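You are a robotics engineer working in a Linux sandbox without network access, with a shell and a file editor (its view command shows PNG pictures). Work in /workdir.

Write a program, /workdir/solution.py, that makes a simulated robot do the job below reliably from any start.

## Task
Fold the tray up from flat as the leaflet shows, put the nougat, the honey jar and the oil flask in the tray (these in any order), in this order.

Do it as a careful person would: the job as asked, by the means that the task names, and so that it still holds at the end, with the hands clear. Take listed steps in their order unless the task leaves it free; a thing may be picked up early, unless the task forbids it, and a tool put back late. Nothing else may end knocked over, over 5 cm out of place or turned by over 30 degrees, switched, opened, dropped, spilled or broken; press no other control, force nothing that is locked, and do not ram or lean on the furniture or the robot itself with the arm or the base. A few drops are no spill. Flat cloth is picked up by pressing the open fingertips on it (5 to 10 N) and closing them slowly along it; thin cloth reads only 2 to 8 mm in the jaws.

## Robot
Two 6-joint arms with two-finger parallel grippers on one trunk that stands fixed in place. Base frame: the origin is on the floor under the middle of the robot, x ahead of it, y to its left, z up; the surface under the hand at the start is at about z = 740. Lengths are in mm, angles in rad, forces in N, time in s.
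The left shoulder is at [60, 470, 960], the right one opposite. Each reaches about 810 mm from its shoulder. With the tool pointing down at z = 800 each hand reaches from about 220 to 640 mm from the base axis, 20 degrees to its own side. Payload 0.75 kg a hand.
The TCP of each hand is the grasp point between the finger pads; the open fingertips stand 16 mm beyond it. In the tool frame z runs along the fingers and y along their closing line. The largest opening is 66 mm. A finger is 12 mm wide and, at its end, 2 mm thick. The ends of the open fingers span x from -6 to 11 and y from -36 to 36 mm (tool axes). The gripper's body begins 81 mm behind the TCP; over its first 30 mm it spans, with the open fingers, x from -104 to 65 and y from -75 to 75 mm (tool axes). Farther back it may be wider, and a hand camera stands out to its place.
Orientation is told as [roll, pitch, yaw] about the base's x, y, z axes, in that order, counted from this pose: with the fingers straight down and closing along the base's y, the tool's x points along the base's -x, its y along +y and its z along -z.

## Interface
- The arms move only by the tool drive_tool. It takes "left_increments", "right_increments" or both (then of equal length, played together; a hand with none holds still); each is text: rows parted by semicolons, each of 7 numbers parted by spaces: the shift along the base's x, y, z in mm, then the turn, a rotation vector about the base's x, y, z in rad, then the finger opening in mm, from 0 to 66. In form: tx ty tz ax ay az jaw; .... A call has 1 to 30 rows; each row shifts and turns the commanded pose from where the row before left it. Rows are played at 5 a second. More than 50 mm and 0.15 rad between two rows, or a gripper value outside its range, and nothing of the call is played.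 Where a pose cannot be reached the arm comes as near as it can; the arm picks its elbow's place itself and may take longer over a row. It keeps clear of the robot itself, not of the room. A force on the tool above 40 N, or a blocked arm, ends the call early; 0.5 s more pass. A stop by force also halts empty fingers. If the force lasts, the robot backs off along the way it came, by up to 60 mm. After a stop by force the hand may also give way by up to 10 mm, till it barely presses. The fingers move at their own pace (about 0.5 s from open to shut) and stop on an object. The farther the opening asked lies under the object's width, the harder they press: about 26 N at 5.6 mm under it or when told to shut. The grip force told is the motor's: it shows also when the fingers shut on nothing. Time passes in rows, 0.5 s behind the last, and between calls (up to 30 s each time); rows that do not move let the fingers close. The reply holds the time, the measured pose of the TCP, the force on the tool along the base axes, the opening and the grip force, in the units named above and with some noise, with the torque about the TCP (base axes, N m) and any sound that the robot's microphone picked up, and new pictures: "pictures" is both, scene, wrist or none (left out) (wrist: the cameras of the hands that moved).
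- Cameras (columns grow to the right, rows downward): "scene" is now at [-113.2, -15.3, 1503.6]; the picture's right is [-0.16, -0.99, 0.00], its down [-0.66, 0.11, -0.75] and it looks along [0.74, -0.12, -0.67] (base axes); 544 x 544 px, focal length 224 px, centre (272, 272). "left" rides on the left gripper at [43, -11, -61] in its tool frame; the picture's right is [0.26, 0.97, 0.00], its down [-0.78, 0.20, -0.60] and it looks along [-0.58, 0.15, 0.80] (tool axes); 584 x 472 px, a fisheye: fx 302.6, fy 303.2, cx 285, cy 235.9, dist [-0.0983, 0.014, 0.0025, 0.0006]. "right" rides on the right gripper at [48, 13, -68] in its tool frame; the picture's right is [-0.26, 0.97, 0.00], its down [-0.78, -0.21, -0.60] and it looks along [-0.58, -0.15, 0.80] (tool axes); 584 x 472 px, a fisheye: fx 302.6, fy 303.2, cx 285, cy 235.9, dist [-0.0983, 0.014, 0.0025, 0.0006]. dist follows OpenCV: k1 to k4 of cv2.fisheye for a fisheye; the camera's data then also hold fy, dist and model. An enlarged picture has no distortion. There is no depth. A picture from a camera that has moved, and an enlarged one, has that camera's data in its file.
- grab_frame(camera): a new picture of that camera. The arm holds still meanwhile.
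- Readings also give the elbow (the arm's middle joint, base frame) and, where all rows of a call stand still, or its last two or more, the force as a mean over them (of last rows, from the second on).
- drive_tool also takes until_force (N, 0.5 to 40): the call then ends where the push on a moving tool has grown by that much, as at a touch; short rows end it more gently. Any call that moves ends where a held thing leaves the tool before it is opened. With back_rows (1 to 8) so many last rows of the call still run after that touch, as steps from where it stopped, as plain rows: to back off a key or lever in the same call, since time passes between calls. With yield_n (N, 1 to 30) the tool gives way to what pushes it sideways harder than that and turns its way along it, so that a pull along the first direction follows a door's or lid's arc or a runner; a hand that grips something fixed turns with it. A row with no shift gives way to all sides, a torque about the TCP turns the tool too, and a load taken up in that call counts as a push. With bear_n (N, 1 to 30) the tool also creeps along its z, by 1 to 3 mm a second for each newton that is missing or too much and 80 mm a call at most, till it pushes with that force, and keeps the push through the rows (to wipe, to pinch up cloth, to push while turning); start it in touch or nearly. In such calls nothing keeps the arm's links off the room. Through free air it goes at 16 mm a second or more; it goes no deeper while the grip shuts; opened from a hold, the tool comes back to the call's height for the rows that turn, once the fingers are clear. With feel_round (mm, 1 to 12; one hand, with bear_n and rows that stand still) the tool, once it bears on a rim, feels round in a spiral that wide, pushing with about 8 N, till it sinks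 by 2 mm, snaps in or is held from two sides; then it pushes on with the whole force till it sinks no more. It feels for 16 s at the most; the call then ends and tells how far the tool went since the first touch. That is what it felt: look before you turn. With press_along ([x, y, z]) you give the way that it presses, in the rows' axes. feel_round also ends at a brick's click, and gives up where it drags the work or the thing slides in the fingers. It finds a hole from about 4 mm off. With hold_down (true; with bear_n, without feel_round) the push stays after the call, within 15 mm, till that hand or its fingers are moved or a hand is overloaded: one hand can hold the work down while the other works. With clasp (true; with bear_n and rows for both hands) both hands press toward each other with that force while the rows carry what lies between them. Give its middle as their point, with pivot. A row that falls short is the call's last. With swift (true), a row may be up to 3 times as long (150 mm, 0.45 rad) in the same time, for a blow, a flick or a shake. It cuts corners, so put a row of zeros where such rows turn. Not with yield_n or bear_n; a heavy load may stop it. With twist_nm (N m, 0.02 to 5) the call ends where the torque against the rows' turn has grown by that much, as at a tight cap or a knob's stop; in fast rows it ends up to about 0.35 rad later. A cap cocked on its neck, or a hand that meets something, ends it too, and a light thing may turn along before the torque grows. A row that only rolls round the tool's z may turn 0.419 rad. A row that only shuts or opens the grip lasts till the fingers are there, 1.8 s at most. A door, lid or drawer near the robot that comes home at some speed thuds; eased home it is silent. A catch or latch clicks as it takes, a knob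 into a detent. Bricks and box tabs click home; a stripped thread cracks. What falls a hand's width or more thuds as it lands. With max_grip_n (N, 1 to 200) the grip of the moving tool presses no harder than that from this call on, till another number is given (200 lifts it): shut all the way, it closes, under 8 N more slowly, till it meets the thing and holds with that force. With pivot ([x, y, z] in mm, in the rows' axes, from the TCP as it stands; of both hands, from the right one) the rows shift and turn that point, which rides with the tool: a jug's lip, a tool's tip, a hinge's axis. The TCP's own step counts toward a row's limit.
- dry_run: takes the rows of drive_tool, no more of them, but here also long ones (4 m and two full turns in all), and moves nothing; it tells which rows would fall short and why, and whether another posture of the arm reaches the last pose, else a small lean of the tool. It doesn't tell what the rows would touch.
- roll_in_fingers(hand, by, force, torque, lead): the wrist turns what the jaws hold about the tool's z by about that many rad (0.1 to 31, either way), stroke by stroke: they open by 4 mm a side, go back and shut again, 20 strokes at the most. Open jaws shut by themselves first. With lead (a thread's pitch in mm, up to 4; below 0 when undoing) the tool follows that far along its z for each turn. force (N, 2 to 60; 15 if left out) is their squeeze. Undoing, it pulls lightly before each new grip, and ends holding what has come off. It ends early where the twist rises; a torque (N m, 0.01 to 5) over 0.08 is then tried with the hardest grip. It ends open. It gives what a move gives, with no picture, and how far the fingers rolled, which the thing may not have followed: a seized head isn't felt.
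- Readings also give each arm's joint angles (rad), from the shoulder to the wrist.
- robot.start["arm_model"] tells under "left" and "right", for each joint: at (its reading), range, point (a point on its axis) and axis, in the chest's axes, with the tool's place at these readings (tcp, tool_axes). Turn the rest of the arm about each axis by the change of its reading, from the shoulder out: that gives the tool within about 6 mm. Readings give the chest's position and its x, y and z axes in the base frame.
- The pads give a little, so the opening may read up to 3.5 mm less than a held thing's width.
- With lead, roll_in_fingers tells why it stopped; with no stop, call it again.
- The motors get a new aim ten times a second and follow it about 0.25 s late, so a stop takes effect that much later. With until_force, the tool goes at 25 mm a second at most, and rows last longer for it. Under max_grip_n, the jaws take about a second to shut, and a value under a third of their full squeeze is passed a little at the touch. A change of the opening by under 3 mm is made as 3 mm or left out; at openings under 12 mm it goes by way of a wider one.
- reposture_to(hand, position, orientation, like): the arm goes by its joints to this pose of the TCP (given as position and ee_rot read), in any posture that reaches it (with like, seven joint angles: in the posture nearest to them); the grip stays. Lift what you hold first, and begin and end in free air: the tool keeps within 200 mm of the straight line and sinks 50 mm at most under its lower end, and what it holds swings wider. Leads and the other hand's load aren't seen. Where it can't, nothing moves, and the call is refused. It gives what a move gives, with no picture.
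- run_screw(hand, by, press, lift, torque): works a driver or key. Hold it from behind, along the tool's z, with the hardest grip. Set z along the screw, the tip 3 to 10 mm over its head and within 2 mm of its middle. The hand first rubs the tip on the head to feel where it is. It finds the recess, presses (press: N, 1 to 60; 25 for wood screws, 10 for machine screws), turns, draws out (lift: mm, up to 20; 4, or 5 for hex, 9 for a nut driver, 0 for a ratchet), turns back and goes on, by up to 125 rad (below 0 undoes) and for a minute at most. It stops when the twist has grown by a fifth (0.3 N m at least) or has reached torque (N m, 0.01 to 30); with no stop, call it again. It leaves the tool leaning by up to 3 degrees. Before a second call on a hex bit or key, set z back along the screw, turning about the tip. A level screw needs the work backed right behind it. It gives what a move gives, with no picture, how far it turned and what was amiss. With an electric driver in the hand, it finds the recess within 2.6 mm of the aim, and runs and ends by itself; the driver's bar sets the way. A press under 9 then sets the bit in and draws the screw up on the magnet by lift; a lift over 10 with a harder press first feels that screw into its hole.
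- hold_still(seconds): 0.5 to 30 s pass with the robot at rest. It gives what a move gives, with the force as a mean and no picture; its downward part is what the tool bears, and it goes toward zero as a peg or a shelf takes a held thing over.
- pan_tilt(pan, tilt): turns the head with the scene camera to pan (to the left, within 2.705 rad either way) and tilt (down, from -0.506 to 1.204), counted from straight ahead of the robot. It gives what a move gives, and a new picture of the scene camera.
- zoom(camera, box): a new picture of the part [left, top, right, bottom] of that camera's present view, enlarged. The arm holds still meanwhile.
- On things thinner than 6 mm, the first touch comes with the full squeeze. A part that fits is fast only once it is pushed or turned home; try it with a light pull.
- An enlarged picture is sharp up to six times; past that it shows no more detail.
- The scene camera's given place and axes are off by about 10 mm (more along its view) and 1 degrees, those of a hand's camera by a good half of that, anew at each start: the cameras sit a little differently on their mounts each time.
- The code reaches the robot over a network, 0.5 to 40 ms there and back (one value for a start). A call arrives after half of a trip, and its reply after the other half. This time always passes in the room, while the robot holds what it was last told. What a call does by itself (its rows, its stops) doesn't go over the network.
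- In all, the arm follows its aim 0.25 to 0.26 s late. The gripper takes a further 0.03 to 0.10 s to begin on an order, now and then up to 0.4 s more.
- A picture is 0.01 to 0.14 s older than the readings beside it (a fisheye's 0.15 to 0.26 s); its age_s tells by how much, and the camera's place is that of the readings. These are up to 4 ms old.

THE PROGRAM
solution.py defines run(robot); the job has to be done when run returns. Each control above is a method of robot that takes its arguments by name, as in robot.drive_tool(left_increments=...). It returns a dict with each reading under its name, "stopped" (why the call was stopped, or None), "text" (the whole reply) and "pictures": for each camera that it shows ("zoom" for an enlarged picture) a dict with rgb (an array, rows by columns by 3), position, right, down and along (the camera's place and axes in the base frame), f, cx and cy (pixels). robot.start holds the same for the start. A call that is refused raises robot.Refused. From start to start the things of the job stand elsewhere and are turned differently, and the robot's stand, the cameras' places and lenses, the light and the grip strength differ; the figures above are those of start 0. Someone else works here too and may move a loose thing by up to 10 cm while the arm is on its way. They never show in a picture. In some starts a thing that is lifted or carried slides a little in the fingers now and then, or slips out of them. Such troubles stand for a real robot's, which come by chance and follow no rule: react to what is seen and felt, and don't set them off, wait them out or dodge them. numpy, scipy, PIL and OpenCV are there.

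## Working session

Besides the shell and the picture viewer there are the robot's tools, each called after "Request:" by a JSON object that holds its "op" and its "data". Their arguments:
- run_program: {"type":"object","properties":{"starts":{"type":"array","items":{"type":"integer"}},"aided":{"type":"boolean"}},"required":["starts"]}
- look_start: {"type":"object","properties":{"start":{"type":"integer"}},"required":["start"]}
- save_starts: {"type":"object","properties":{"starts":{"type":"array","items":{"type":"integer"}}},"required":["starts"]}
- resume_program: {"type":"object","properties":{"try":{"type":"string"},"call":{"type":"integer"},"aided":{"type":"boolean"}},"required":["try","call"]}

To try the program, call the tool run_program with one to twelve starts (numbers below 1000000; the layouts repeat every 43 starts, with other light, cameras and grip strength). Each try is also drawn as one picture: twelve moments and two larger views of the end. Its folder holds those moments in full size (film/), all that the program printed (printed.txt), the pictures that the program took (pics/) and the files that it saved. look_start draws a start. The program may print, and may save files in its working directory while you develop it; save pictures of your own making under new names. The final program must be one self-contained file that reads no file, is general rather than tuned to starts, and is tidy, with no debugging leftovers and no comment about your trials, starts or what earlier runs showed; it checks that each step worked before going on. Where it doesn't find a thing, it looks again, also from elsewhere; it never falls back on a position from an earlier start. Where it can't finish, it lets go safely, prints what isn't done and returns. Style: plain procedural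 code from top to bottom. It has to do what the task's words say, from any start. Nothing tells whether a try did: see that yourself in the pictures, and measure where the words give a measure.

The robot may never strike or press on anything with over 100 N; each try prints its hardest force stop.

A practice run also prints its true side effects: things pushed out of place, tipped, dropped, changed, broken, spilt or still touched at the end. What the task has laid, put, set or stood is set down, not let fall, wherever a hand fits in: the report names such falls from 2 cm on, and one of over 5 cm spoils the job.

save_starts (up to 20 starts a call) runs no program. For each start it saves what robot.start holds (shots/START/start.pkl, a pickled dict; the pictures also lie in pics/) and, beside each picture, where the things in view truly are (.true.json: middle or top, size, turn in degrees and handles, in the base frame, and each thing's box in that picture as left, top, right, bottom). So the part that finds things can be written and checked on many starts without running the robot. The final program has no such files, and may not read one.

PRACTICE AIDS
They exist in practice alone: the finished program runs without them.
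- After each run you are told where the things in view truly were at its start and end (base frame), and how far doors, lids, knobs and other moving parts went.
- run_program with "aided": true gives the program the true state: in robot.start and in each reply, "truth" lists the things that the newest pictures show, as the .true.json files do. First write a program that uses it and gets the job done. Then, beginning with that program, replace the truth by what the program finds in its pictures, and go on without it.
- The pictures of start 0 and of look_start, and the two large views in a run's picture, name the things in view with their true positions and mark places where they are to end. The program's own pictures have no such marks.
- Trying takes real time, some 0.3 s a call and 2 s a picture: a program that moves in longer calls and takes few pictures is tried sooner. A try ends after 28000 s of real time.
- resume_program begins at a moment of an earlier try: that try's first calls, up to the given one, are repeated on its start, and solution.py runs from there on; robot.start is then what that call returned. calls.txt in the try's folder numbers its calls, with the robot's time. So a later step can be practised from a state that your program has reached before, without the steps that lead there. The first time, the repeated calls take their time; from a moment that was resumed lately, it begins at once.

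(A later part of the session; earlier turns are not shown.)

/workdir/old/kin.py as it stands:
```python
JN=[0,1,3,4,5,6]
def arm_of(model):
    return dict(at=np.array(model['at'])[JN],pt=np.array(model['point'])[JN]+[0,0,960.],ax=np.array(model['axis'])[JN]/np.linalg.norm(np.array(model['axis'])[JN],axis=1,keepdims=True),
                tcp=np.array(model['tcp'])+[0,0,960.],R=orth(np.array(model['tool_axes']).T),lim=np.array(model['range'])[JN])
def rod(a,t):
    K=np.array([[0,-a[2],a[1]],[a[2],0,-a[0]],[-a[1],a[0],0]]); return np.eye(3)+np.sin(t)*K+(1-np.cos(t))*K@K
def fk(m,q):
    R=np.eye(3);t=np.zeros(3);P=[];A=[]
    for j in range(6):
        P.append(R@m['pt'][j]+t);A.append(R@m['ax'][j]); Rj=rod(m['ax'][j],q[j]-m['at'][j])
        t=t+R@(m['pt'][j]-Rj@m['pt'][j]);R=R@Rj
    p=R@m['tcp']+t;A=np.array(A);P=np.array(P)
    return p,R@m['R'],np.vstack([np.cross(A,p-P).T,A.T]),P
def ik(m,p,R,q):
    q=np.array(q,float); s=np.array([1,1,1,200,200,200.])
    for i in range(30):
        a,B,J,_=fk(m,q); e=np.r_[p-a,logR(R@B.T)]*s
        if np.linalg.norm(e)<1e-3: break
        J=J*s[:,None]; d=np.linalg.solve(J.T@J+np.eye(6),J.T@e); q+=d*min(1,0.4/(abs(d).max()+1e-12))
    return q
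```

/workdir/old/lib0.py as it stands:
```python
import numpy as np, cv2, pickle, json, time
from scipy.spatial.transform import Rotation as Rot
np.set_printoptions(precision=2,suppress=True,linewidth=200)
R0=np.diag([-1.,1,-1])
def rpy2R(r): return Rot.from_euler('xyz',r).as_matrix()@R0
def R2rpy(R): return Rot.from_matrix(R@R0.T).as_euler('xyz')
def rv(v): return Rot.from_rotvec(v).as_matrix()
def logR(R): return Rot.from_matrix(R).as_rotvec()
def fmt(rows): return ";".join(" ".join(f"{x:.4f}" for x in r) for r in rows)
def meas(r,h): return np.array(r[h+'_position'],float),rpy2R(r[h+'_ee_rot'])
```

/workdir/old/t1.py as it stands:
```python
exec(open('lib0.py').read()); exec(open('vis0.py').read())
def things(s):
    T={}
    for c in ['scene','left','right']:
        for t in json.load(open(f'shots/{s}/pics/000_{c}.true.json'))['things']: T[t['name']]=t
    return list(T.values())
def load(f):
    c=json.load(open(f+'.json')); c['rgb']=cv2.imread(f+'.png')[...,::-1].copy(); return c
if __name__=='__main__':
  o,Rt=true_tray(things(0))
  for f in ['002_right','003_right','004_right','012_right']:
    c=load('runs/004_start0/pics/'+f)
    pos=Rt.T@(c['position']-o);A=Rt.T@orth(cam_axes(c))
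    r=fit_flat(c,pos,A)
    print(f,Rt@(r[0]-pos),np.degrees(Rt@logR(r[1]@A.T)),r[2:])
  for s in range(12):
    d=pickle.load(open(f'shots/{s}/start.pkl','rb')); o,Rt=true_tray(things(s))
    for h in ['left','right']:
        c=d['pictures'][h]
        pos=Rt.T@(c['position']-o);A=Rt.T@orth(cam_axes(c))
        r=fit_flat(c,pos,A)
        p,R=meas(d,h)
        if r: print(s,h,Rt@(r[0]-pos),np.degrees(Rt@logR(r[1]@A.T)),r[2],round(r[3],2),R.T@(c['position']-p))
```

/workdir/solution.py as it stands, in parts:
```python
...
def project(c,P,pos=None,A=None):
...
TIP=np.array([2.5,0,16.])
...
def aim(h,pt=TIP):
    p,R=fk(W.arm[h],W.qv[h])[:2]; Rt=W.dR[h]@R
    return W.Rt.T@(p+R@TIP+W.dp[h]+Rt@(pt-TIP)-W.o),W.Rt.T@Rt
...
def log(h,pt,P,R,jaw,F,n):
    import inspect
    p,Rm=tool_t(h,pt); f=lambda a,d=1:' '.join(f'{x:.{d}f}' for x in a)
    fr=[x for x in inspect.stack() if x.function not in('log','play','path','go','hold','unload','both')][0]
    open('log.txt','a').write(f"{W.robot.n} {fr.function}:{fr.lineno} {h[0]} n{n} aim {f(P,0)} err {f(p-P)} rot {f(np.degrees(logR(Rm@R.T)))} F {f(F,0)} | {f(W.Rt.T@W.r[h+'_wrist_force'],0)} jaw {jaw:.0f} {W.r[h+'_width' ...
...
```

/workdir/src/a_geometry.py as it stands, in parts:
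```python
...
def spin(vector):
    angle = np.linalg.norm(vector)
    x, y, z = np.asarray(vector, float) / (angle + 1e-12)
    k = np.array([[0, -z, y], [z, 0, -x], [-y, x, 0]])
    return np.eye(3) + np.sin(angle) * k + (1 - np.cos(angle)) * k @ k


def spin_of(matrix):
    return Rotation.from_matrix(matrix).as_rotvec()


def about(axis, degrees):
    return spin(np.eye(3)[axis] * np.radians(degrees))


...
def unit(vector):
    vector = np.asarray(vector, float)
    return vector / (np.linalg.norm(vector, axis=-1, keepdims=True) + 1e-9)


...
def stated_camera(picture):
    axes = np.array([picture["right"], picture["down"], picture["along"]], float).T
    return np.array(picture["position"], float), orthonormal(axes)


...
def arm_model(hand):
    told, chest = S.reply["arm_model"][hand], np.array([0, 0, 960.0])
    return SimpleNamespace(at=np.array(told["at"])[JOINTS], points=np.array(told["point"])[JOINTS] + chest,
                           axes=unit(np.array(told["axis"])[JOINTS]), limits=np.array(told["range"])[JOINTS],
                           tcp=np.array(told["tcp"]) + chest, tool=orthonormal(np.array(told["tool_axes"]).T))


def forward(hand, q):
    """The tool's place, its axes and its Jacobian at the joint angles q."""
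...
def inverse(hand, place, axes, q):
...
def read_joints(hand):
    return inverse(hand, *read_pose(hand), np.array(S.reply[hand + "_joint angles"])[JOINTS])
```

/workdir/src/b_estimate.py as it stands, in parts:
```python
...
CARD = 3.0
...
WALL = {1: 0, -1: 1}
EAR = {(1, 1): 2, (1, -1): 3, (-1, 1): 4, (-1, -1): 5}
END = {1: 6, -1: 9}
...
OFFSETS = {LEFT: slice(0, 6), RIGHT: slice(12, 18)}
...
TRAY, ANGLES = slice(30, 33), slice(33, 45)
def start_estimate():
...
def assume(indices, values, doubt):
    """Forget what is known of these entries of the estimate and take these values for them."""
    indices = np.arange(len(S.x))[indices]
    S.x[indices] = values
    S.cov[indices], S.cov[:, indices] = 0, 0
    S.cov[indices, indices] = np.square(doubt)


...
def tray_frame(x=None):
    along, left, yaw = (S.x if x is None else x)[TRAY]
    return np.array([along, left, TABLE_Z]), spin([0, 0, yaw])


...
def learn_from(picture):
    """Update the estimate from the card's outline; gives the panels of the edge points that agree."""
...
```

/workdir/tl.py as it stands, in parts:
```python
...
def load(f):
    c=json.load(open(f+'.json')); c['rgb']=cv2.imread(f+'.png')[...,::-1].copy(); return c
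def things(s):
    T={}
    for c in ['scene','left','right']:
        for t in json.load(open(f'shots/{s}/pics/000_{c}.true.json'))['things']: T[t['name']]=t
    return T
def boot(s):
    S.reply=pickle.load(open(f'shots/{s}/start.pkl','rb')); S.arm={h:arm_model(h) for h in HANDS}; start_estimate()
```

```bash
cd /workdir; cat old/har.py; cat old/steps.py; cat mk.sh; cat lg.sh; cat exp.py
```

```text
TIP=np.array([2.5,0,16.])
def ftip(s,gap): return np.array([2.5,s*(gap/2+.5),16.])
class W: pass
def init(robot):
    W.robot=robot; W.r=robot.start; W.jaw={h:66 for h in('left','right')}; W.cam={}
    if 'SAVED' in globals(): return
    W.arm={h:arm_of(robot.start['arm_model'][h]) for h in W.jaw}; W.qv={};W.s={};W.l={};W.F={}
    for h in W.jaw: anchor(h,True)
    W.dR={h:np.eye(3) for h in W.jaw}; W.dp={h:np.zeros(3) for h in W.jaw}
def tool(h):
    """estimated true tool pose, base frame"""
    p,R=meas(W.r,h); Rt=W.dR[h]@R
    return p+R@TIP+W.dp[h]-Rt@TIP,Rt
def tool_t(h,pt=TIP):
    p,R=tool(h); return W.Rt.T@(p+R@pt-W.o),W.Rt.T@R
DEAD=np.array([2.2,11.,6.8,2.7,3.2,2.5])/1000
def qmeas(h): return ik(W.arm[h],*meas(W.r,h),np.array(W.r[h+'_joint angles'])[JN])
KP=np.array([78,275,255,65,160,40.])
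def anchor(h,reset=False):
    q=qmeas(h); W.s[h]=np.zeros(6) if reset else np.clip(W.qv[h]+W.s[h]+W.l[h]-q,-DEAD,DEAD); W.qv[h]=q; W.l[h]=np.zeros(6); W.F[h]=np.zeros(3)
def rest(s=0.5): W.r=W.robot.hold_still(seconds=s)
def to_read(h,P,R,pt):
    Rw=W.Rt@R; tip=W.o+W.Rt@np.array(P,float)+Rw@(TIP-pt); Rr=W.dR[h].T@Rw
    return tip-W.dp[h]-Rr@TIP,Rr
def aim(h,pt=TIP):
    p,R=fk(W.arm[h],W.qv[h])[:2]; Rt=W.dR[h]@R
    return W.Rt.T@(p+R@TIP+W.dp[h]+Rt@(pt-TIP)-W.o),W.Rt.T@Rt
def wp(P=None,R=None,jaw=None,F=None,n=1): return dict(P=P,R=R,jaw=jaw,F=F,n=n)
def plan(h,way,pt=TIP,step=25,astep=0.09):
    P,R=aim(h,pt); out=[]; jaw=W.jaw[h]; F=W.F[h]
    for w in way:
        if not isinstance(w,dict): w=wp(w)
        P1=P if w['P'] is None else np.array(w['P'],float); R1=R if w['R'] is None else w['R']; j1=jaw if w['jaw'] is None else w['jaw']; F1=F if w['F'] is None else np.array(w['F'],float); r=logR(R1@R.T)
        n=int(max(w['n'],np.ceil(np.linalg.norm(P1-P)/step),np.ceil(np.linalg.norm(r)/astep)))
        out+=[(P+(P1-P)*i/n,rv(r*i/n)@R,j1,F+(F1-F)*i/n,pt) for i in range(1,n+1)]; P,R,jaw,F=P1,R1,j1,F1
    return out
def play(plans,free=True,**k):
    n=max(len(p) for p in plans.values()); rows={}
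    for h,pl in plans.items():
        m=W.arm[h]; s=W.s[h].copy(); q=W.qv[h]; p0,A0=fk(m,q+s+W.l[h])[:2]; rows[h]=[]
        for i in range(n):
            P,R,jaw,F,pt=pl[min(i,len(pl)-1)]; q1=ik(m,*to_read(h,P,R,pt),q); s=np.clip(s+12*(q1-q),-DEAD,DEAD); q=q1
            _,A,J,_=fk(m,q); Fw=W.Rt@F; l=J.T@np.r_[Fw,np.cross(A@pt,Fw)]/1000/KP
            p1,A1=fk(m,q+s+l)[:2]; rows[h].append([*(p1-p0),*logR(A1@A0.T),jaw]); p0,A0=p1,A1
        if (q<m['lim'][:,0]).any() or (q>m['lim'][:,1]).any(): print('  LIMIT',h,q)
        W.qv[h]=q; W.s[h]=s; W.l[h]=l; W.F[h]=F; W.jaw[h]=jaw
    for i in range(0,n,30):
        W.r=W.robot.drive_tool(**{h+'_increments':fmt(r[i:i+30]) for h,r in rows.items()},**k)
        for line in W.r['text'].split('\n'):
            if 'click' in line or 'sound' in line or 'thud' in line: print('  SOUND',line)
        if W.r['stopped']: print('  stopped',W.r['stopped'][:70]); break
    for h in plans:
        P,R,jaw,F,pt=plans[h][-1]; log(h,pt,P,R,jaw,F,n)
        if W.r['stopped'] or 'bear_n' in k: anchor(h,True)
        elif free: anchor(h)
def go(h,tgt,R=None,pt=TIP,jaw=None,tol=None,step=25,free=True,**k):
    play({h:plan(h,[wp(tgt,R,jaw,[0,0,0])],pt,step)},free,**k)
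    if tol:
        for i in range(5):
            if np.linalg.norm(tool_t(h,pt)[0]-tgt)<tol: break
            play({h:plan(h,[wp(tgt)],pt)})
def path(h,way,pt=TIP,step=6,free=False,**k): play({h:plan(h,way,pt,step)},free,**k)
def hold(h,z=3,N=20,pt=TIP):
    P=tool_t(h,pt)[0]; path(h,[wp([P[0],P[1],z],n=2),wp(F=[0,0,-N],n=2)],pt,3)
def bear(h,n,rows=3,**k):
    W.r=W.robot.drive_tool(**{h+'_increments':fmt([[0]*6+[W.jaw[h]]]*rows)},bear_n=n,press_along=[0,0,-1],**k); anchor(h,True)
def grab(h):
    r=W.robot.grab_frame(camera=h); W.truth=r.get('truth'); return r['pictures'][h]
def look(h,calib=False):
    rest(); c=grab(h); p,R=meas(W.r,h)
    if calib:
        A=R.T@orth(cam_axes(c)); f=fit_fingers(c,R.T@(c['position']-p),A,66); W.cam[h]=(f[0],A); print('cam',h,f[0],f[1])
    cp,cA=W.cam[h]; pt,Rt=tool(h)
    note(W.truth); f=fit_card(c,W.Rt.T@(pt+Rt@cp-W.o),W.Rt.T@Rt@cA,W.ang)
    if f is None: print('look failed'); return
    W.fit=f
    Rt=W.Rt@f[1]@cA.T; pt=W.o+W.Rt@f[0]-Rt@cp
    W.dR[h]=Rt@R.T; W.dp[h]=pt+Rt@TIP-p-R@TIP
    if f[2]<40 or f[3]>0.4 or VERBOSE: print('look',h,'dp',W.dp[h],'dR',np.degrees(logR(W.dR[h])),f[2],round(f[3],2))
def lean(d,ang,yaw=0):
    """tray frame: tool turned by yaw about the vertical (0: closing along u), top leaning toward d"""
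    d=np.array([d[0],d[1],0.]); d/=np.linalg.norm(d)+1e-9
    return rv(np.cross([0,0,1],d)*np.radians(ang))@rv([0,0,np.radians(yaw-90)])@R0
SH={'tray front wall':'F','tray back wall':'B','tray left outer wall':'Lo','tray left wall top':'Lt','tray left inner wall':'Li','tray right outer wall':'Ro','tray right wall top':'Rt','tray right inner wall':'Ri','tray left front ear':'LF','tray left back ear':'LB','tray right front ear':'RF','tray right back ear':'RB'}
def state(tag,h='right',pt=TIP,cam='scene'):
    if cam=='scene':
        c=W.scene; u,v=project(c,W.o+[0,0,30]); s=75
        r=W.robot.zoom(camera='scene',box=[int(u-s),int(v-s),int(u+s),int(v+s)])
    else: r=W.robot.grab_frame(camera=cam)
    T={t['name']:t for t in r.get('truth',[])}
    t=T.get('tray'); note(r.get('truth'))
    print(tag,'t%.0f'%W.r['t'],'tip',np.round(tool_t(h,pt)[0]).astype(int),'F',np.round(W.Rt.T@W.r[h+'_wrist_force']).astype(int),' '.join(f"{n}={a:.0f}" for n,a in zip(AN,W.ang) if abs(a)>1),t and ([int(x) for x in t['centre']],t['yaw'],t['tilt']))
class Counter:
    def __init__(s,r): s._r=r; s.n=0; s.start=r.start; s.Refused=r.Refused
    def __getattr__(s,k):
        f=getattr(s._r,k)
        def g(**a):
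            out=f(**a); s.n+=1; return out
        return g
def begin(robot):
    robot=Counter(robot); init(robot)
    if 'SAVED' in globals():
        import base64; d=pickle.loads(base64.b64decode(SAVED)); robot.n=d.pop('n')
        for k,v in d.items(): setattr(W,k,v)
    else:
        W.o,W.Rt=true_tray(robot.start['truth']); W.scene={k:v for k,v in robot.start['pictures']['scene'].items() if k!='rgb'}
def save(name):
    rest(); d={k:v for k,v in vars(W).items() if not k.startswith('__') and k not in('robot','r','truth')}; d['n']=W.robot.n
    pickle.dump(d,open(name+'.pkl','wb')); print('CHECKPOINT',name,W.robot.n)
def retray():
    r=W.robot.grab_frame(camera='scene'); T={t['name']:t for t in r['truth']}; t=T['tray']; yaw=np.radians(t['yaw'])
    if np.sin(yaw)<0: yaw+=np.pi
    W.o=np.array([*t['centre'][:2],TABLE_Z]); W.Rt=rv([0,0,yaw])
def close(P,s=20):
    u,v=project(W.scene,W.o+W.Rt@np.array(P,float)); W.robot.zoom(camera='scene',box=[int(u-s),int(v-s),int(u+s),int(v+s)])
def ctip(s,gap): return np.array([7.65,s*(gap/2+.5),16.])
def rx(a): return rv([np.radians(a),0,0])
def ry(a): return rv([0,np.radians(a),0])
def rz(a): return rv([0,0,np.radians(a)])
def arc_tip(th,beta,d=8,L=53.2):
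    """(outward, up) of the fingertip from the crease for a wall at th degrees"""
    t=np.radians(th); er=np.array([np.cos(t),np.sin(t)]); E=L*er+1.5*np.array([np.sin(t),-np.cos(t)])+[0,1.5]
    a=np.radians(max(th,85-beta)); return E-d*np.array([np.cos(a),np.sin(a)])

VERBOSE=False
AN=['N','F','LN','LF','RN','RF','Lo','Lt','Li','Ro','Rt','Ri']
def note(truth):
    if not hasattr(W,'ang'): W.ang=np.zeros(12)
    for t in truth or []:
        if 'now' not in t or not t['name'].startswith('tray'): continue
        p=W.Rt.T@(np.array(t['pivot'])-W.o); e=1 if p[0]>0 else -1; s=1 if p[1]>0 else -1; n=t['name']
        i=EAR[e,s] if 'ear' in n else END[e] if 'outer' in n else END[e]+1 if 'top' in n else END[e]+2 if 'inner' in n else WALL[s]
        W.ang[i]=t['now']

def log(h,pt,P,R,jaw,F,n):
    import inspect
    p,Rm=tool_t(h,pt); f=lambda a,d=1:' '.join(f'{x:.{d}f}' for x in a)
    fr=[x for x in inspect.stack() if x.function not in('log','play','path','go','hold','unload','both')][0]
    open('log.txt','a').write(f"{W.robot.n} {fr.function}:{fr.lineno} {h[0]} n{n} aim {f(P,0)} err {f(p-P)} rot {f(np.degrees(logR(Rm@R.T)))} F {f(F,0)} | {f(W.Rt.T@W.r[h+'_wrist_force'],0)} jaw {jaw:.0f} {W.r[h+'_width']} {W.r[h+'_gripper_force']:.0f} {'STOP' if W.r['stopped'] else ''}\n")
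def settle(h):
    c=W.qv[h]+W.s[h]+W.l[h]; q=qmeas(h); W.qv[h]=q; W.s[h]=np.clip(c-q,-DEAD,DEAD); W.l[h]=c-q-W.s[h]
def both(ways,pts,step=6,free=False,**k): play({h:plan(h,ways[h],pts[h],step) for h in ways},free,**k)
def press(hs,N,pts,z=3):
    both({h:[wp([*aim(h,pts[h])[0][:2],z-1],n=2),wp(F=[0,0,-N*.4])] for h in hs},pts,4)
    for h in hs: settle(h)
    both({h:[wp(F=[0,0,-N],n=2)] for h in hs},pts)
def true_pose():
    r=W.robot.grab_frame(camera='scene'); T={t['name']:t for t in r['truth']}; note(r['truth']); t=T['tray']; yaw=np.radians(t['yaw'])
    A=[];B=[]
    for n,x in T.items():
        if 'pivot' in x and 'ear' not in n and 'top' not in n and 'inner' not in n:
            p=np.array(x['pivot'][:2]); q=(W.Rt.T@(np.array(x['pivot'])-W.o))[:2]; A.append(p)
    if np.sin(yaw)<0: yaw+=np.pi
    return np.array([*t['centre'][:2],TABLE_Z]),rv([0,0,yaw])
L,Rr='left','right'; SIDE={L:1,Rr:-1}; HAND={1:L,-1:Rr}; OTHER={L:Rr,Rr:L}
def across(h,s=1,tilt=0,ang=22):
    """closing along v, leaning to its own end, and by tilt toward side s"""
    return rx(-s*tilt)@lean([SIDE[h],0],ang,-90*SIDE[h])
def fin(R,s,gap=66): return ctip(np.sign(R[1,1])*s,gap)
CT=np.array([7.65,0,16.])
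def unload(h,pt=TIP): settle(h); path(h,[wp(F=[0,0,0],n=2)],pt)
def rise(h,z=90,pt=TIP,jaw=None):
    settle(h); P=aim(h,pt)[0]; path(h,[wp(F=[0,0,0]),wp([P[0],P[1],P[2]+6],n=2),wp([P[0],P[1],max(z,P[2]+6)],jaw=jaw)],pt,25,free=True)
def slide(x=360,y=0):
    retray(); v=np.clip((W.o[0]-370)*.7,-93,93); v=0 if abs(v)<45 else 93*np.sign(v)
    P={h:np.array([145.*SIDE[h],v,3]) for h in SIDE}; pts={h:CT for h in SIDE}
    yaw0=np.arctan2(W.Rt[1,0],W.Rt[0,0]); back=rv([0,0,np.pi/2-yaw0])
    R={h:back@lean([SIDE[h],0],15,-50*SIDE[h]) for h in SIDE}
    both({h:[wp(P[h]+[0,0,70],R[h],0)] for h in SIDE},pts,25,True); both({h:[wp(P[h]+[0,0,8])] for h in SIDE},pts,25,True)
    press(SIDE,9,pts)
    for it in range(3):
        for h in SIDE: settle(h)
        o,Rt=true_pose(); o=W.Rt.T@(o-W.o); yaw=np.pi/2-np.arctan2(Rt[1,0],Rt[0,0]); goal=W.Rt.T@(np.array([x,y,TABLE_Z])-W.o)
        print('slide',goal-o,np.degrees(yaw))
        if np.linalg.norm(goal-o)<6 and abs(yaw)<0.03: break
        ways={}
        n=int(max(np.linalg.norm(goal-o),abs(yaw)*170)/8)+2
        for h in SIDE:
            p=aim(h,CT)[0]; pp=[o+(goal-o)*t+rv([0,0,yaw*t])@(p-o) for t in np.linspace(0,1,n+1)]
            ways[h]=[wp(b,F=(b-a)/np.linalg.norm(b-a)*4.5+[0,0,-9]) for a,b in zip(pp,pp[1:])]+[wp(F=[0,0,-9])]
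        both(ways,pts,20)
    for h in SIDE: rise(h,60,CT)
    retray()
def shut(h,jaw,N,pt=TIP):
    path(h,[wp(jaw=jaw,n=1)],pt,max_grip_n=N); return W.r[h+'_width']
def relay(s):
    R={L:across(L,s,3),Rr:across(Rr,s,2)}; pin={h:fin(R[h],-s) for h in SIDE}; P={h:np.array([75.*SIDE[h],59*s,0]) for h in SIDE}
    both({h:[wp(P[h]+[0,0,90],R[h],66),wp(P[h]+[0,0,35])] for h in SIDE},pin,25,True)
    for h in SIDE: look(h)
    both({h:[wp(P[h]+[0,0,9])] for h in SIDE},pin,15,True)
    both({h:[wp(P[h]+[0,0,9])] for h in SIDE},pin,15,True)
    press([L],16,pin)
    g=shut(L,44,7); settle(L); pa=fin(R[L],-s,g)
    path(L,[wp(R=rx(6.5*s)@R[L],F=[0,0,-16],n=3)],pa); state('liftA',L,pa); print(g,W.r['left_width'])
    press([Rr],16,pin)
    g=shut(Rr,44,7); g=shut(Rr,g-4,12); settle(Rr); pb=fin(R[Rr],-s,g); print(g)
    path(L,[wp(jaw=W.r['left_width']+4,F=[0,0,-5])],pa); rise(L,60,jaw=66)
    holder(L,[55,-10*s],across(L),0)
    for a in(10,20,30,35):
        path(Rr,[wp(R=rx(a*s)@R[Rr],F=[0,-2*s,-18],n=2)],pb); state('liftB',Rr,pb)
    rest(2)
    path(Rr,[wp(R=rx(12*s)@R[Rr],n=5),wp(jaw=g+4,F=[0,0,-4])],pb); settle(Rr)
    path(Rr,[wp([-75,62*s,12],F=[0,0,0],n=2),wp(jaw=66,n=2)],pb,free=True); state('free',Rr,pb)
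def holder(h,P,R,z=80,N=22):
    path(h,[wp([P[0],P[1],max(z,40)],R,0),wp([P[0],P[1],8])],CT,25,True); press([h],N,{h:CT})
def raise_wall(s,top=128):
    B=across(Rr,s,0); u=-35; pout=fin(B,s)
    go(Rr,[u,127*s,9],B,pout); look(Rr); go(Rr,[u,125*s,7],B,pout)
    P=lambda th,d=10:[u,s*(66.5+arc_tip(th,0,d)[0]),arc_tip(th,0,d)[1]]
    Ft=lambda th,f:[0,-s*f*np.sin(np.radians(max(th,70))),f*np.cos(np.radians(max(th,70)))]
    path(Rr,[wp(P(18),F=Ft(18,5),n=2)]+[wp(P(t),F=Ft(t,5)) for t in np.linspace(25,top,12)],pout,step=12); rest(6); state('top',Rr,pout)
    path(Rr,[wp(P(t),F=[0,0,0]) for t in np.linspace(top,60,6)],pout,step=12,free=True); rise(Rr,90); state('back',Rr,pout)
cat lib0.py vis0.py kin.py card.py har.py $(ls steps.py 2>/dev/null) exp.py > solution.py
if [ -n "$1" ]; then echo "SAVED='$(base64 -w0 $(find runs/$1* -name $2.pkl | head -1))'" >> solution.py; fi
f=$(find runs/$1* -name log.txt|head -1); awk -v a=$2 -v b=$3 '$1>=a && $1<=b' $f | sed 's/:[0-9]* / /'
def run(robot):
    begin(robot)
    D=[]; rng=np.random.default_rng(1)
    for h in SIDE:
        go(h,[120*SIDE[h],0,130],lean([SIDE[h],0],10,-60*SIDE[h])); look(h,True)
    slide()
    for h in SIDE:
        e=SIDE[h]; go(OTHER[h],[-200*e,0,200],lean([-e,0],15,40*e))
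        poses=[([75*e,s*90,z],across(h,s,t)) for s,t,z in((1,0,40),(1,-20,50),(1,-35,60),(1,0,120),(-1,0,120),(-1,0,40),(-1,-20,50),(-1,-35,60))]
        poses+=[([u*e,v,z],lean([e,0],a,-y*e)) for u,v,z,a,y in((60,0,100,22,90),(60,0,100,22,45),(60,0,100,25,0),(150,0,80,0,0),(200,0,60,30,0),(150,0,90,40,0),(100,0,120,-10,0),(160,60,70,15,45),(160,-60,70,15,45),(200,0,150,0,60),(0,0,150,15,30),(220,-60,120,0,90))]
        for P,R in poses:
            go(h,P,R); look(h); p,Rm=tool(h); cp,cA=W.cam[h]
            D.append(dict(h=h,q=qmeas(h),p=p,R=Rm,F=W.r[h+'_wrist_force'],fit=W.fit[2:4],sd=W.fit[5],s=W.s[h].copy()))
        go(h,[200*e,0,200],lean([e,0],15,-40*e))
    pickle.dump(dict(D=D,arm=W.arm,cam=W.cam,o=W.o,Rt=W.Rt),open('calib.pkl','wb'))
```

View /workdir/start0/pics/000_scene.png

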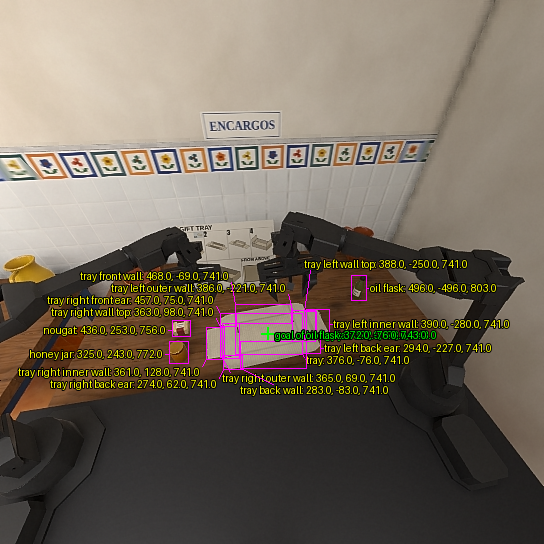

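```bash
cd /workdir; cat tl.py t1.py mont.py; python3 -c "
import json
for t in json.load(open([f for f in __import__('glob').glob('shots/14/pics/*scene*.true.json')][0])) if isinstance(json.load(open([f for f in __import__('glob').glob('shots/14/pics/*scene*.true.json')][0])),list) else [json.load(open([f for f in __import__('glob').glob('shots/14/pics/*scene*.true.json')][0]))]: print(t)
"; ls runs/029_start14 runs/029_start14/*|head -30; ls pics | head
```

```text
import glob,json,pickle,sys,time
exec(''.join(open(f).read() for f in sorted(glob.glob('src/[a-y]_*.py'))))
np.set_printoptions(precision=2,suppress=True,linewidth=200)
def load(f):
    c=json.load(open(f+'.json')); c['rgb']=cv2.imread(f+'.png')[...,::-1].copy(); return c
def things(s):
    T={}
    for c in ['scene','left','right']:
        for t in json.load(open(f'shots/{s}/pics/000_{c}.true.json'))['things']: T[t['name']]=t
    return T
def boot(s):
    S.reply=pickle.load(open(f'shots/{s}/start.pkl','rb')); S.arm={h:arm_model(h) for h in HANDS}; start_estimate()
exec(open('tl.py').read())
for s in(14,6,28):
    boot(s); d=pickle.load(open(f'runs/029_start{s}/calib.pkl','rb'))
    fs=sorted(f[:-4] for f in glob.glob(f'runs/029_start{s}/pics/*.png') if ('left' in f or 'right' in f) and '000' not in f)
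    assume(TRAY,[*d['o'][:2],np.arctan2(d['Rt'][1,0],d['Rt'][0,0])],[15,15,.03])
    for f,h in zip(fs,HANDS):
        c=load(f); c['camera']=h; print(learn_mount(c),S.mount[h][0]+S.x[MOUNT[h]][:3],d['cam'][h][0])
    C=[]
    for f,e in zip(fs[2:],d['D']):
        c=load(f); c['camera']=e['h']; c['joints']=e['q']; C.append(c)
    order=[i+k for i in(19,17,10,8,12,3,4,13,18,15,16,14,11,9,0,1,2,5,6,7) for k in(0,20)]
    def tip(c):
        p,R,_=forward(c['camera'],c['joints']+S.x[OFFSETS[c['camera']]]); o,T=tray_frame(); return T.T@(p+R@TIP-o),T.T@R
    hist=[]; t0=time.time()
    for n,i in enumerate(order):
        a=learn_from(C[i]); 
        if n in(3,7,11,15,23,39): hist.append((n,[tip(c) for c in C]))
        print(len(a),end=' ')
    print('t',(time.time()-t0)/40)
    for n,H in hist[:-1]:
        e=np.array([np.r_[a[0]-b[0],np.degrees(spin_of(a[1]@b[1].T))] for a,b in zip(H,hist[-1][1])]); print(n+1,'rms',np.sqrt((e**2).mean(0)),'max',abs(e).max(0))
    for h in HANDS: print(S.x[OFFSETS[h]]*1000,S.mount[h][0]+S.x[MOUNT[h]][:3]-d['cam'][h][0],S.x[MOUNT[h]][3:]*1000)
    print(S.x[TRAY]-[*d['o'][:2],np.arctan2(d['Rt'][1,0],d['Rt'][0,0])])
import sys,cv2,numpy as np
def mont(files,out,cols=2,scale=1.0,labels=None):
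    ims=[cv2.imread(f) if isinstance(f,str) else f for f in files]
    ims=[cv2.resize(i,None,fx=scale,fy=scale,interpolation=cv2.INTER_AREA if scale<1 else cv2.INTER_CUBIC) for i in ims]
    h=max(i.shape[0] for i in ims); w=max(i.shape[1] for i in ims)
    rows=(len(ims)+cols-1)//cols
    M=np.zeros((rows*h,cols*w,3),np.uint8)
    for k,i in enumerate(ims):
        r,c=divmod(k,cols); M[r*h:r*h+i.shape[0],c*w:c*w+i.shape[1]]=i
        lab=labels[k] if labels else (files[k].split('/')[-1][:-4] if isinstance(files[k],str) else '')
        cv2.putText(M,lab,(c*w+3,r*h+14),0,0.45,(0,255,255),1)
    cv2.imwrite(out,M)
if __name__=='__main__':
    mont(sys.argv[4:],sys.argv[1],int(sys.argv[2]),float(sys.argv[3]))
{'time_s': 0.0, 'things': [{'name': 'tray', 'centre': [375.0, 17.0, 741.0], 'size': [236.0, 133.0, 3.0], 'yaw': -72.0, 'tilt': 0, 'foot_top_z': [740.0, 743.0], 'box': [237, 274, 301, 314]}, {'name': 'nougat', 'centre': [591.0, 193.0, 756.0], 'size': [58.0, 46.0, 32.0], 'yaw': -134.0, 'tilt': 0, 'foot_top_z': [740.0, 772.0], 'box': [225, 245, 240, 259]}, {'name': 'tray inside', 'top': [379.0, 18.0, 743.0], 'size': [192.0, 106.0], 'yaw': -72.0}, {'name': 'honey jar', 'centre': [378.0, 412.0, 772.0], 'size': [52.0, 52.0, 65.0], 'yaw': -175.0, 'tilt': 0, 'foot_top_z': [740.0, 805.0], 'box': [162, 276, 180, 295]}, {'name': 'oil flask', 'centre': [362.0, -396.0, 803.0], 'size': [39.0, 39.0, 127.0], 'yaw': -42.0, 'tilt': 0, 'foot_top_z': [740.0, 867.0], 'box': [365, 276, 385, 301]}, {'name': 'tray front wall', 'centre': [287.0, -12.0, 741.0], 'moves': 'turns', 'axis': [-0.31, 0.95, 0.0], 'pivot': [312.0, -4.0, 741.0], 'now': 0.0, 'shut_open': [90.0, 0.0], 'box': [245, 298, 306, 326]}, {'name': 'tray right front ear', 'centre': [333.0, -149.0, 741.0], 'handles': [[345.0, -171.0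, 741.0]], 'moves': 'turns', 'axis': [-0.95, -0.31, 0.0], 'pivot': [322.0, -121.0, 741.0], 'now': 0.0, 'shut_open': [90.0, 0.0], 'box': [301, 296, 318, 309]}, {'name': 'tray left wall top', 'centre': [321.0, 183.0, 741.0], 'moves': 'turns', 'axis': [0.95, 0.31, 0.0], 'pivot': [322.0, 180.0, 741.0], 'now': 0.0, 'shut_open': [90.0, 0.0], 'box': [223, 290, 230, 317]}, {'name': 'tray left inner wall', 'centre': [312.0, 211.0, 741.0], 'handles': [[306.0, 229.0, 741.0]], 'moves': 'turns', 'axis': [0.95, 0.31, 0.0], 'pivot': [320.0, 186.0, 741.0], 'now': 0.0, 'shut_open': [90.0, 0.0], 'box': [210, 290, 228, 320]}, {'name': 'tray left outer wall', 'centre': [330.0, 155.0, 741.0], 'moves': 'turns', 'axis': [0.95, 0.31, 0.0], 'pivot': [339.0, 130.0, 741.0], 'now': 0.0, 'shut_open': [90.0, 0.0], 'box': [224, 286, 244, 318]}, {'name': 'tray left front ear', 'centre': [243.0, 126.0, 741.0], 'handles': [[239.0, 151.0, 741.0]], 'moves': 'turns', 'axis': [0.95, 0.31, 0.0], 'pivot': [251.0, 97.0, 741.0], 'now': 0.0, 'shut_open': [90.0, 0.0], 'box': [229, 314, 248, 327]}, {'name': 'tray right outer wall', 'centre': [421.0, -121.0, 741.0], 'moves': 'turns', 'axis': [-0.95, -0.31, 0.0], 'pivot': [412.0, -95.0, 741.0], 'now': 0.0, 'shut_open': [90.0, 0.0], 'box': [290, 271, 313, 298]}, {'name': 'tray right wall top', 'centre': [430.0, -149.0, 741.0], 'moves': 'turns', 'axis': [-0.95, -0.31, 0.0], 'pivot': [429.0, -146.0, 741.0], 'now': 0.0, 'shut_open': [90.0, 0.0], 'box': [301, 271, 314, 295]}, {'name': 'tray left back ear', 'centre': [418.0, 183.0, 741.0], 'handles': [[406.0, 205.0, 741.0]], 'moves': 'turns', 'axis': [0.95, 0.31, 0.0], 'pivot': [429.0, 156.0, 741.0], 'now': 0.0, 'shut_open': [90.0, 0.0], 'box': [222, 277, 238, 289]}, {'name': 'tray right inner wall', 'centre': [439.0, -177.0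, 741.0], 'handles': [[445.0, -194.0, 741.0]], 'moves': 'turns', 'axis': [-0.95, -0.31, 0.0], 'pivot': [431.0, -152.0, 741.0], 'now': 0.0, 'shut_open': [90.0, 0.0], 'box': [303, 269, 325, 294]}, {'name': 'tray right back ear', 'centre': [508.0, -92.0, 741.0], 'handles': [[512.0, -116.0, 741.0]], 'moves': 'turns', 'axis': [-0.95, -0.31, 0.0], 'pivot': [500.0, -63.0, 741.0], 'now': 0.0, 'shut_open': [90.0, 0.0], 'box': [285, 264, 302, 273]}]}
runs/029_start14/calib.pkl
runs/029_start14/calls.txt
runs/029_start14/film.png
runs/029_start14/log.txt
runs/029_start14/printed.txt
runs/029_start14/solution.py

runs/029_start14:
calib.pkl
calls.txt
film
film.png
log.txt
pics
printed.txt
solution.py

runs/029_start14/film:
00_0s.png
01_9s.png
02_17s.png
03_27s.png
04_45s.png
05_57s.png
06_74s.png
07_89s.png
08_105s.png
09_117s.png
10_141s.png
11_148s.png
```

```bash
cd /workdir; cat > src/c_arms.py <<'EOF'


# ---------------------------------------------------------------- moving the arms

DEADBAND = np.array([2.2, 11.0, 6.8, 2.7, 3.2, 2.5]) / 1000
STIFFNESS = np.array([78, 275, 255, 65, 160, 40.0]) * 1000
NO_FORCE = np.zeros(3)


def start_arms():
    """An arm's order is the joint angles it is to reach, plus what it takes to beat friction and to press."""
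    S.arm = {hand: arm_model(hand) for hand in HANDS}
    S.order = {hand: SimpleNamespace(q=read_joints(hand), slack=np.zeros(6), load=np.zeros(6), force=NO_FORCE,
                                     jaw=OPEN) for hand in HANDS}


def settle(hand, free=False):
    """Take the place where the arm has come to rest for its aim."""
    order, q = S.order[hand], read_joints(hand)
    beyond = order.q + order.slack + order.load - q
    order.q, order.slack = q, np.clip(beyond, -DEADBAND, DEADBAND)
    order.load, order.force = (np.zeros(6), NO_FORCE) if free else (beyond - order.slack, order.force)


def pose_at(hand, q, point=TIP, frame=None):
    origin, turn = frame or tray_frame()
    place, axes, _ = forward(hand, q + S.x[OFFSETS[hand]])
    return turn.T @ (place + axes @ point - origin), turn.T @ axes


def where(hand, point=TIP, frame=None):
    return pose_at(hand, read_joints(hand), point, frame)


def aimed(hand, point=TIP, frame=None):
    return pose_at(hand, S.order[hand].q, point, frame)


def goal(at=None, axes=None, jaw=None, force=None, rows=1):
    return SimpleNamespace(at=at, axes=axes, jaw=jaw, force=force, rows=rows)


def joint_path(hand, goals, point, step, frame):
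    """For each row on the way through these goals: the joint angles, the opening and the force to press with."""
    origin, turn = frame or tray_frame()
    order, offsets, path = S.order[hand], S.x[OFFSETS[hand]], []
    (at, axes), jaw, force, q = aimed(hand, point, frame), order.jaw, turn.T @ order.force, order.q
    for target in goals:
        shift = np.zeros(3) if target.at is None else target.at - at
        twist = np.zeros(3) if target.axes is None else spin_of(target.axes @ axes.T)
        gain = np.zeros(3) if target.force is None else target.force - force
        jaw = jaw if target.jaw is None else float(np.clip(target.jaw, 0, OPEN))
        count = int(max(target.rows, np.ceil(np.linalg.norm(shift) / step), np.ceil(np.linalg.norm(twist) / 0.09)))
        for _ in range(count):
            at, axes, force = at + shift / count, spin(twist / count) @ axes, force + gain / count
            q = inverse(hand, origin + turn @ (at - axes @ point), turn @ axes, q + offsets) - offsets
            path.append((q, jaw, turn @ force))
    return path


def increments(hand, path, point):
    order, rows = S.order[hand], []
    place, axes, _ = forward(hand, order.q + order.slack + order.load)
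    for q, jaw, force in path:
        _, tool, jacobian = forward(hand, q)
        order.slack = np.clip(order.slack + 12 * (q - order.q), -DEADBAND, DEADBAND)
        order.load = jacobian.T @ np.r_[force, np.cross(tool @ point, force)] / STIFFNESS
        order.q, order.jaw, order.force = q, jaw, force
        p, r, _ = forward(hand, q + order.slack + order.load)
        rows.append("%.3f %.3f %.3f %.5f %.5f %.5f %.2f" % (*(p - place), *spin_of(r @ axes.T), jaw))
        place, axes = p, r
    return "; ".join(rows)


def drive(ways, points, step, frame=None, **options):
    """Play the hands' goals together; tells whether they were played to the end."""
    paths = {hand: joint_path(hand, goals, points[hand], step, frame) for hand, goals in ways.items()}
    count = max(len(path) for path in paths.values())
    for first in range(0, count, 30):
        rows = {hand + "_increments": increments(hand, (path + path[-1:] * count)[first:min(first + 30, count)],
                                                 points[hand]) for hand, path in paths.items()}
        listen(S.robot.drive_tool(**rows, **options))
        if S.reply["stopped"]:
            for hand in ways:
                settle(hand, free=True)
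                S.order[hand].slack = np.zeros(6)
            return False
    return True


def listen(reply):
    S.reply = reply
    S.clicks += reply["text"].lower().count("click")


def wait(seconds=0.5):
    listen(S.robot.hold_still(seconds=seconds))


def work(hand, goals, point=TIP, step=6, frame=None, **options):
    """Move one hand that may be touching something."""
    return drive({hand: goals}, {hand: point}, step, frame, **options)


def travel(hand, goals, point=TIP, step=25, frame=None, **options):
    """Move one hand that ends in free air."""
    done = work(hand, goals, point, step, frame, **options)
    settle(hand, free=True)
    return done


def travel_both(ways, points, step=25, frame=None):
    done = drive(ways, points, step, frame)
    for hand in ways:
        settle(hand, free=True)
    return done


def arrive(hand, at, axes, point=TIP, within=1.5, frame=None):
    """Bring a free hand to a pose in as many corrections as it takes."""
    for _ in range(4):
        travel(hand, [goal(at, axes)], point, 12, frame)
        if np.linalg.norm(where(hand, point, frame)[0] - at) < within:
            break


def press(points, newtons, height=CARD):
    """Set the fingertips, which hover just above the card, down on it and bear on it."""
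    drive({hand: [goal(np.r_[aimed(hand, point)[0][:2], height - 1], rows=2), goal(force=[0, 0, -0.4 * newtons])]
           for hand, point in points.items()}, points, 4)
    for hand in points:
        settle(hand)
    drive({hand: [goal(force=[0, 0, -newtons], rows=2)] for hand in points}, points, 4)


def rise(hand, height, jaw=None, frame=None):
    settle(hand)
    at = aimed(hand, frame=frame)[0]
    travel(hand, [goal(force=NO_FORCE), goal(at + [0, 0, 6], rows=2),
                  goal(np.r_[at[:2], max(height, at[2] + 6)], jaw=jaw)], frame=frame)


def leaning(toward, degrees, yaw=0):
    """Tool axes in the tray's frame: closing along u, turned by yaw, its top leaning toward a direction."""
    return spin(np.cross([0, 0, 1], unit([*toward, 0])) * np.radians(degrees)) @ about(2, yaw - 90) @ DOWN


def fingertip(axes, toward, gap=OPEN):
    """The low corner of that fingertip which lies farther along a direction."""
    return CORNER + [0, np.sign(axes[:, 1] @ toward) * (gap / 2 + 0.5), 0]


def width(hand):
    return S.reply[hand + "_width"]


def photograph(camera):
    wait()
    picture = dict(S.robot.grab_frame(camera=camera)["pictures"][camera], camera=camera)
    if camera in HANDS:
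        picture["joints"] = read_joints(camera)
    return picture


def look(camera):
    return learn_from(photograph(camera))
EOF
sed -i 's/^MOUNT_BIAS = .*/MOUNT_BIAS = np.array([-0.3, 0.0, 0.6])/' src/b_estimate.py
cat > dev.py <<'EOF'


import pickle,base64,inspect
np.set_printoptions(precision=1,suppress=True,linewidth=200)
AN=['N','F','LN','LF','RN','RF','Lo','Lt','Li','Ro','Rt','Ri']
L,R=LEFT,RIGHT
class Counter:
    def __init__(s,r): s._r=r; s.n=0; s.start=r.start; s.Refused=r.Refused
    def __getattr__(s,k):
        f=getattr(s._r,k)
        def g(**a):
            out=f(**a); s.n+=1
            if out.get('truth'): note(out['truth'])
            for line in out['text'].split('\n'):
                if any(w in line.lower() for w in('click','sound','thud','crack','short','heard')): print('  #',s.n,line[:150])
            if out.get('stopped'): print('  #',s.n,'stopped',out['stopped'][:90])
            return out
        return g
D=SimpleNamespace(ang=np.zeros(12),tray=None,things={})
def note(truth):
    T={t['name']:t for t in truth}; D.things.update(T)
    if 'tray' in T:
        t=T['tray']; yaw=np.radians(t['yaw']); yaw+=np.pi*(np.sin(yaw)<0); D.tray=np.array([*t['centre'][:2],yaw]); D.tilt=(t['tilt'],t['centre'][2])
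    if D.tray is None: return
    for n,t in T.items():
        if 'now' not in t or not n.startswith('tray'): continue
        p=spin([0,0,D.tray[2]]).T@(np.array(t['pivot'])-[*D.tray[:2],740]); e=1 if p[0]>0 else -1; s=1 if p[1]>0 else -1
        D.ang[EAR[e,s] if 'ear' in n else END[e] if 'outer' in n else END[e]+1 if 'top' in n else END[e]+2 if 'inner' in n else WALL[s]]=t['now']
def begin(robot):
    S.robot=Counter(robot); S.reply=robot.start
    if 'SAVED' in globals():
        d=pickle.loads(base64.b64decode(SAVED)); S.robot.n=d.pop('n'); vars(D).update(d.pop('D')); vars(S).update(d); return
    S.clicks=0; start_arms(); start_estimate(); D.scene={k:v for k,v in robot.start['pictures']['scene'].items() if k!='rgb'}
    if robot.start.get('truth'): note(robot.start['truth'])
def save(name):
    wait(); d={k:v for k,v in vars(S).items() if k not in('robot','reply')}; d['n']=S.robot.n; d['D']=vars(D)
    pickle.dump(d,open(name+'.pkl','wb')); print('CHECKPOINT',name,S.robot.n)
def close(P=(0,0,30),s=75):
    o,T=tray_frame(); u,v=project(D.scene,o+T@np.array(P,float),*stated_camera(D.scene)); S.robot.zoom(camera='scene',box=[int(u-s),int(v-s),int(u+s),int(v+s)])
def angles(a): return ' '.join(f"{n}={x:.0f}" for n,x in zip(AN,a) if abs(x)>1.5)
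def state(tag,h=None,pt=TIP,P=(0,0,30),s=75):
    close(P,s); o,T=tray_frame()
    x='' if h is None else f"tip {np.round(where(h,pt)[0]).astype(int)} F {np.round(T.T@S.reply[h+'_wrist_force']).astype(int)} w {width(h)}"
    print(tag,f"#{S.robot.n} t{S.reply['t']:.0f}",x,angles(D.ang),D.tray is not None and f"| tray {D.tray[0]:.0f} {D.tray[1]:.0f} {np.degrees(D.tray[2]):.0f} {D.tilt if D.tilt[0] else ''}")
def true_angles(doubt=1): assume(ANGLES,D.ang,doubt)
_drive=drive
def drive(ways,points,step,frame=None,**options):
    want={h:joint_path(h,g,points[h],step,frame) for h,g in ways.items()}
    ok=_drive(ways,points,step,frame,**options); f=lambda a,d=1:' '.join(f'{x:.{d}f}' for x in a); T=(frame or tray_frame())[1]
    fr=[x for x in inspect.stack() if x.function not in('drive','work','travel','travel_both','arrive','press')][0]
    for h,path in want.items():
        q,jaw,F=path[-1]; P,A=pose_at(h,q,points[h],frame); p,a=where(h,points[h],frame); lim=S.arm[h].limits
        bad=[k for k in range(6) if any(x[0][k]<lim[k,0] or x[0][k]>lim[k,1] for x in path)]
        if bad: print('  LIMIT',S.robot.n,fr.function,h,bad)
        open('log.txt','a').write(f"{S.robot.n} {fr.function} {h[0]} n{len(path)} aim {f(P,0)} err {f(p-P)} rot {f(np.degrees(spin_of(a@A.T)))} F {f(T.T@F,0)} | {f(T.T@S.reply[h+'_wrist_force'],0)} jaw {jaw:.0f} {width(h)} {S.reply[h+'_gripper_force']:.0f} {'' if ok else 'STOP'}\n")
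    return ok
EOF
cat > mk.sh <<'EOF'
cat src/[a-y]_*.py dev.py exp.py > solution.py
if [ -n "$1" ]; then echo "SAVED='$(base64 -w0 $(find runs/$1* -name $2.pkl | head -1))'" >> solution.py; fi
python3 -m py_compile solution.py
EOF
cat > lg.sh <<'EOF'
f=$(find runs/$1* -name log.txt|head -1); awk -v a=$2 -v b=$3 '$1>=a && $1<=b' $f
EOF
python3 - <<'EOF'
exec(open('tl.py').read())
boot(14)
for h in HANDS: print(S.arm[h].limits.T, S.arm[h].at)
print(S.reply['text'][:1500]); print(S.reply.keys())
EOF
```

```text
[[-3.05 -1.82  0.03 -3.05 -1.83 -3.05]
 [ 3.05  1.22  3.11  3.05  2.2   3.05]] [0.87 0.07 1.45 0.   1.63 0.87]
[[-3.05 -1.82  0.03 -3.05 -1.83 -3.05]
 [ 3.05  1.22  3.11  3.05  2.2   3.05]] [ 1.06  0.32  1.18 -0.    1.66  1.06]
t: 0.0
left_position: [303.2, 181.3, 1069.2]
left_ee_rot: [0.01, 0.011, -0.004]
left_wrist_force: [-0.1, -0.2, -0.5]
left_ft_torque: [0.04, 0.03, -0.04]
left_width: 66.0
left_gripper_force: 0.1
left_joint angles: [0.869, 0.072, 0.0, 1.452, 0.002, 1.634, 0.866]
left_elbow: [111.9, 407.9, 1255.0]
right_position: [276.8, -80.0, 1048.5]
right_ee_rot: [-0.014, 0.007, 0.003]
right_wrist_force: [-0.7, -0.2, 0.2]
right_ft_torque: [0.06, -0.04, 0.01]
right_width: 66.0
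right_gripper_force: 0.1
right_joint angles: [1.063, 0.318, 0.0, 1.18, -0.002, 1.66, 1.059]
right_elbow: [133.0, -339.2, 1225.9]
chest position: [-0.0, 0.1, 960.0]
chest axes: [[1.0, -0.0002, 0.0], [0.0002, 1.0, 0.0], [0.0, 0.0, 1.0]]
head pan, tilt: [0.024, 0.897]
dict_keys(['stopped', 'text', 't', 'left_position', 'left_ee_rot', 'left_wrist_force', 'left_ft_torque', 'left_width', 'left_gripper_force', 'left_joint angles', 'left_elbow', 'right_position', 'right_ee_rot', 'right_wrist_force', 'right_ft_torque', 'right_width', 'right_gripper_force', 'right_joint angles', 'right_elbow', 'chest position', 'chest axes', 'head pan, tilt', 'pictures', 'arm_model'])
```

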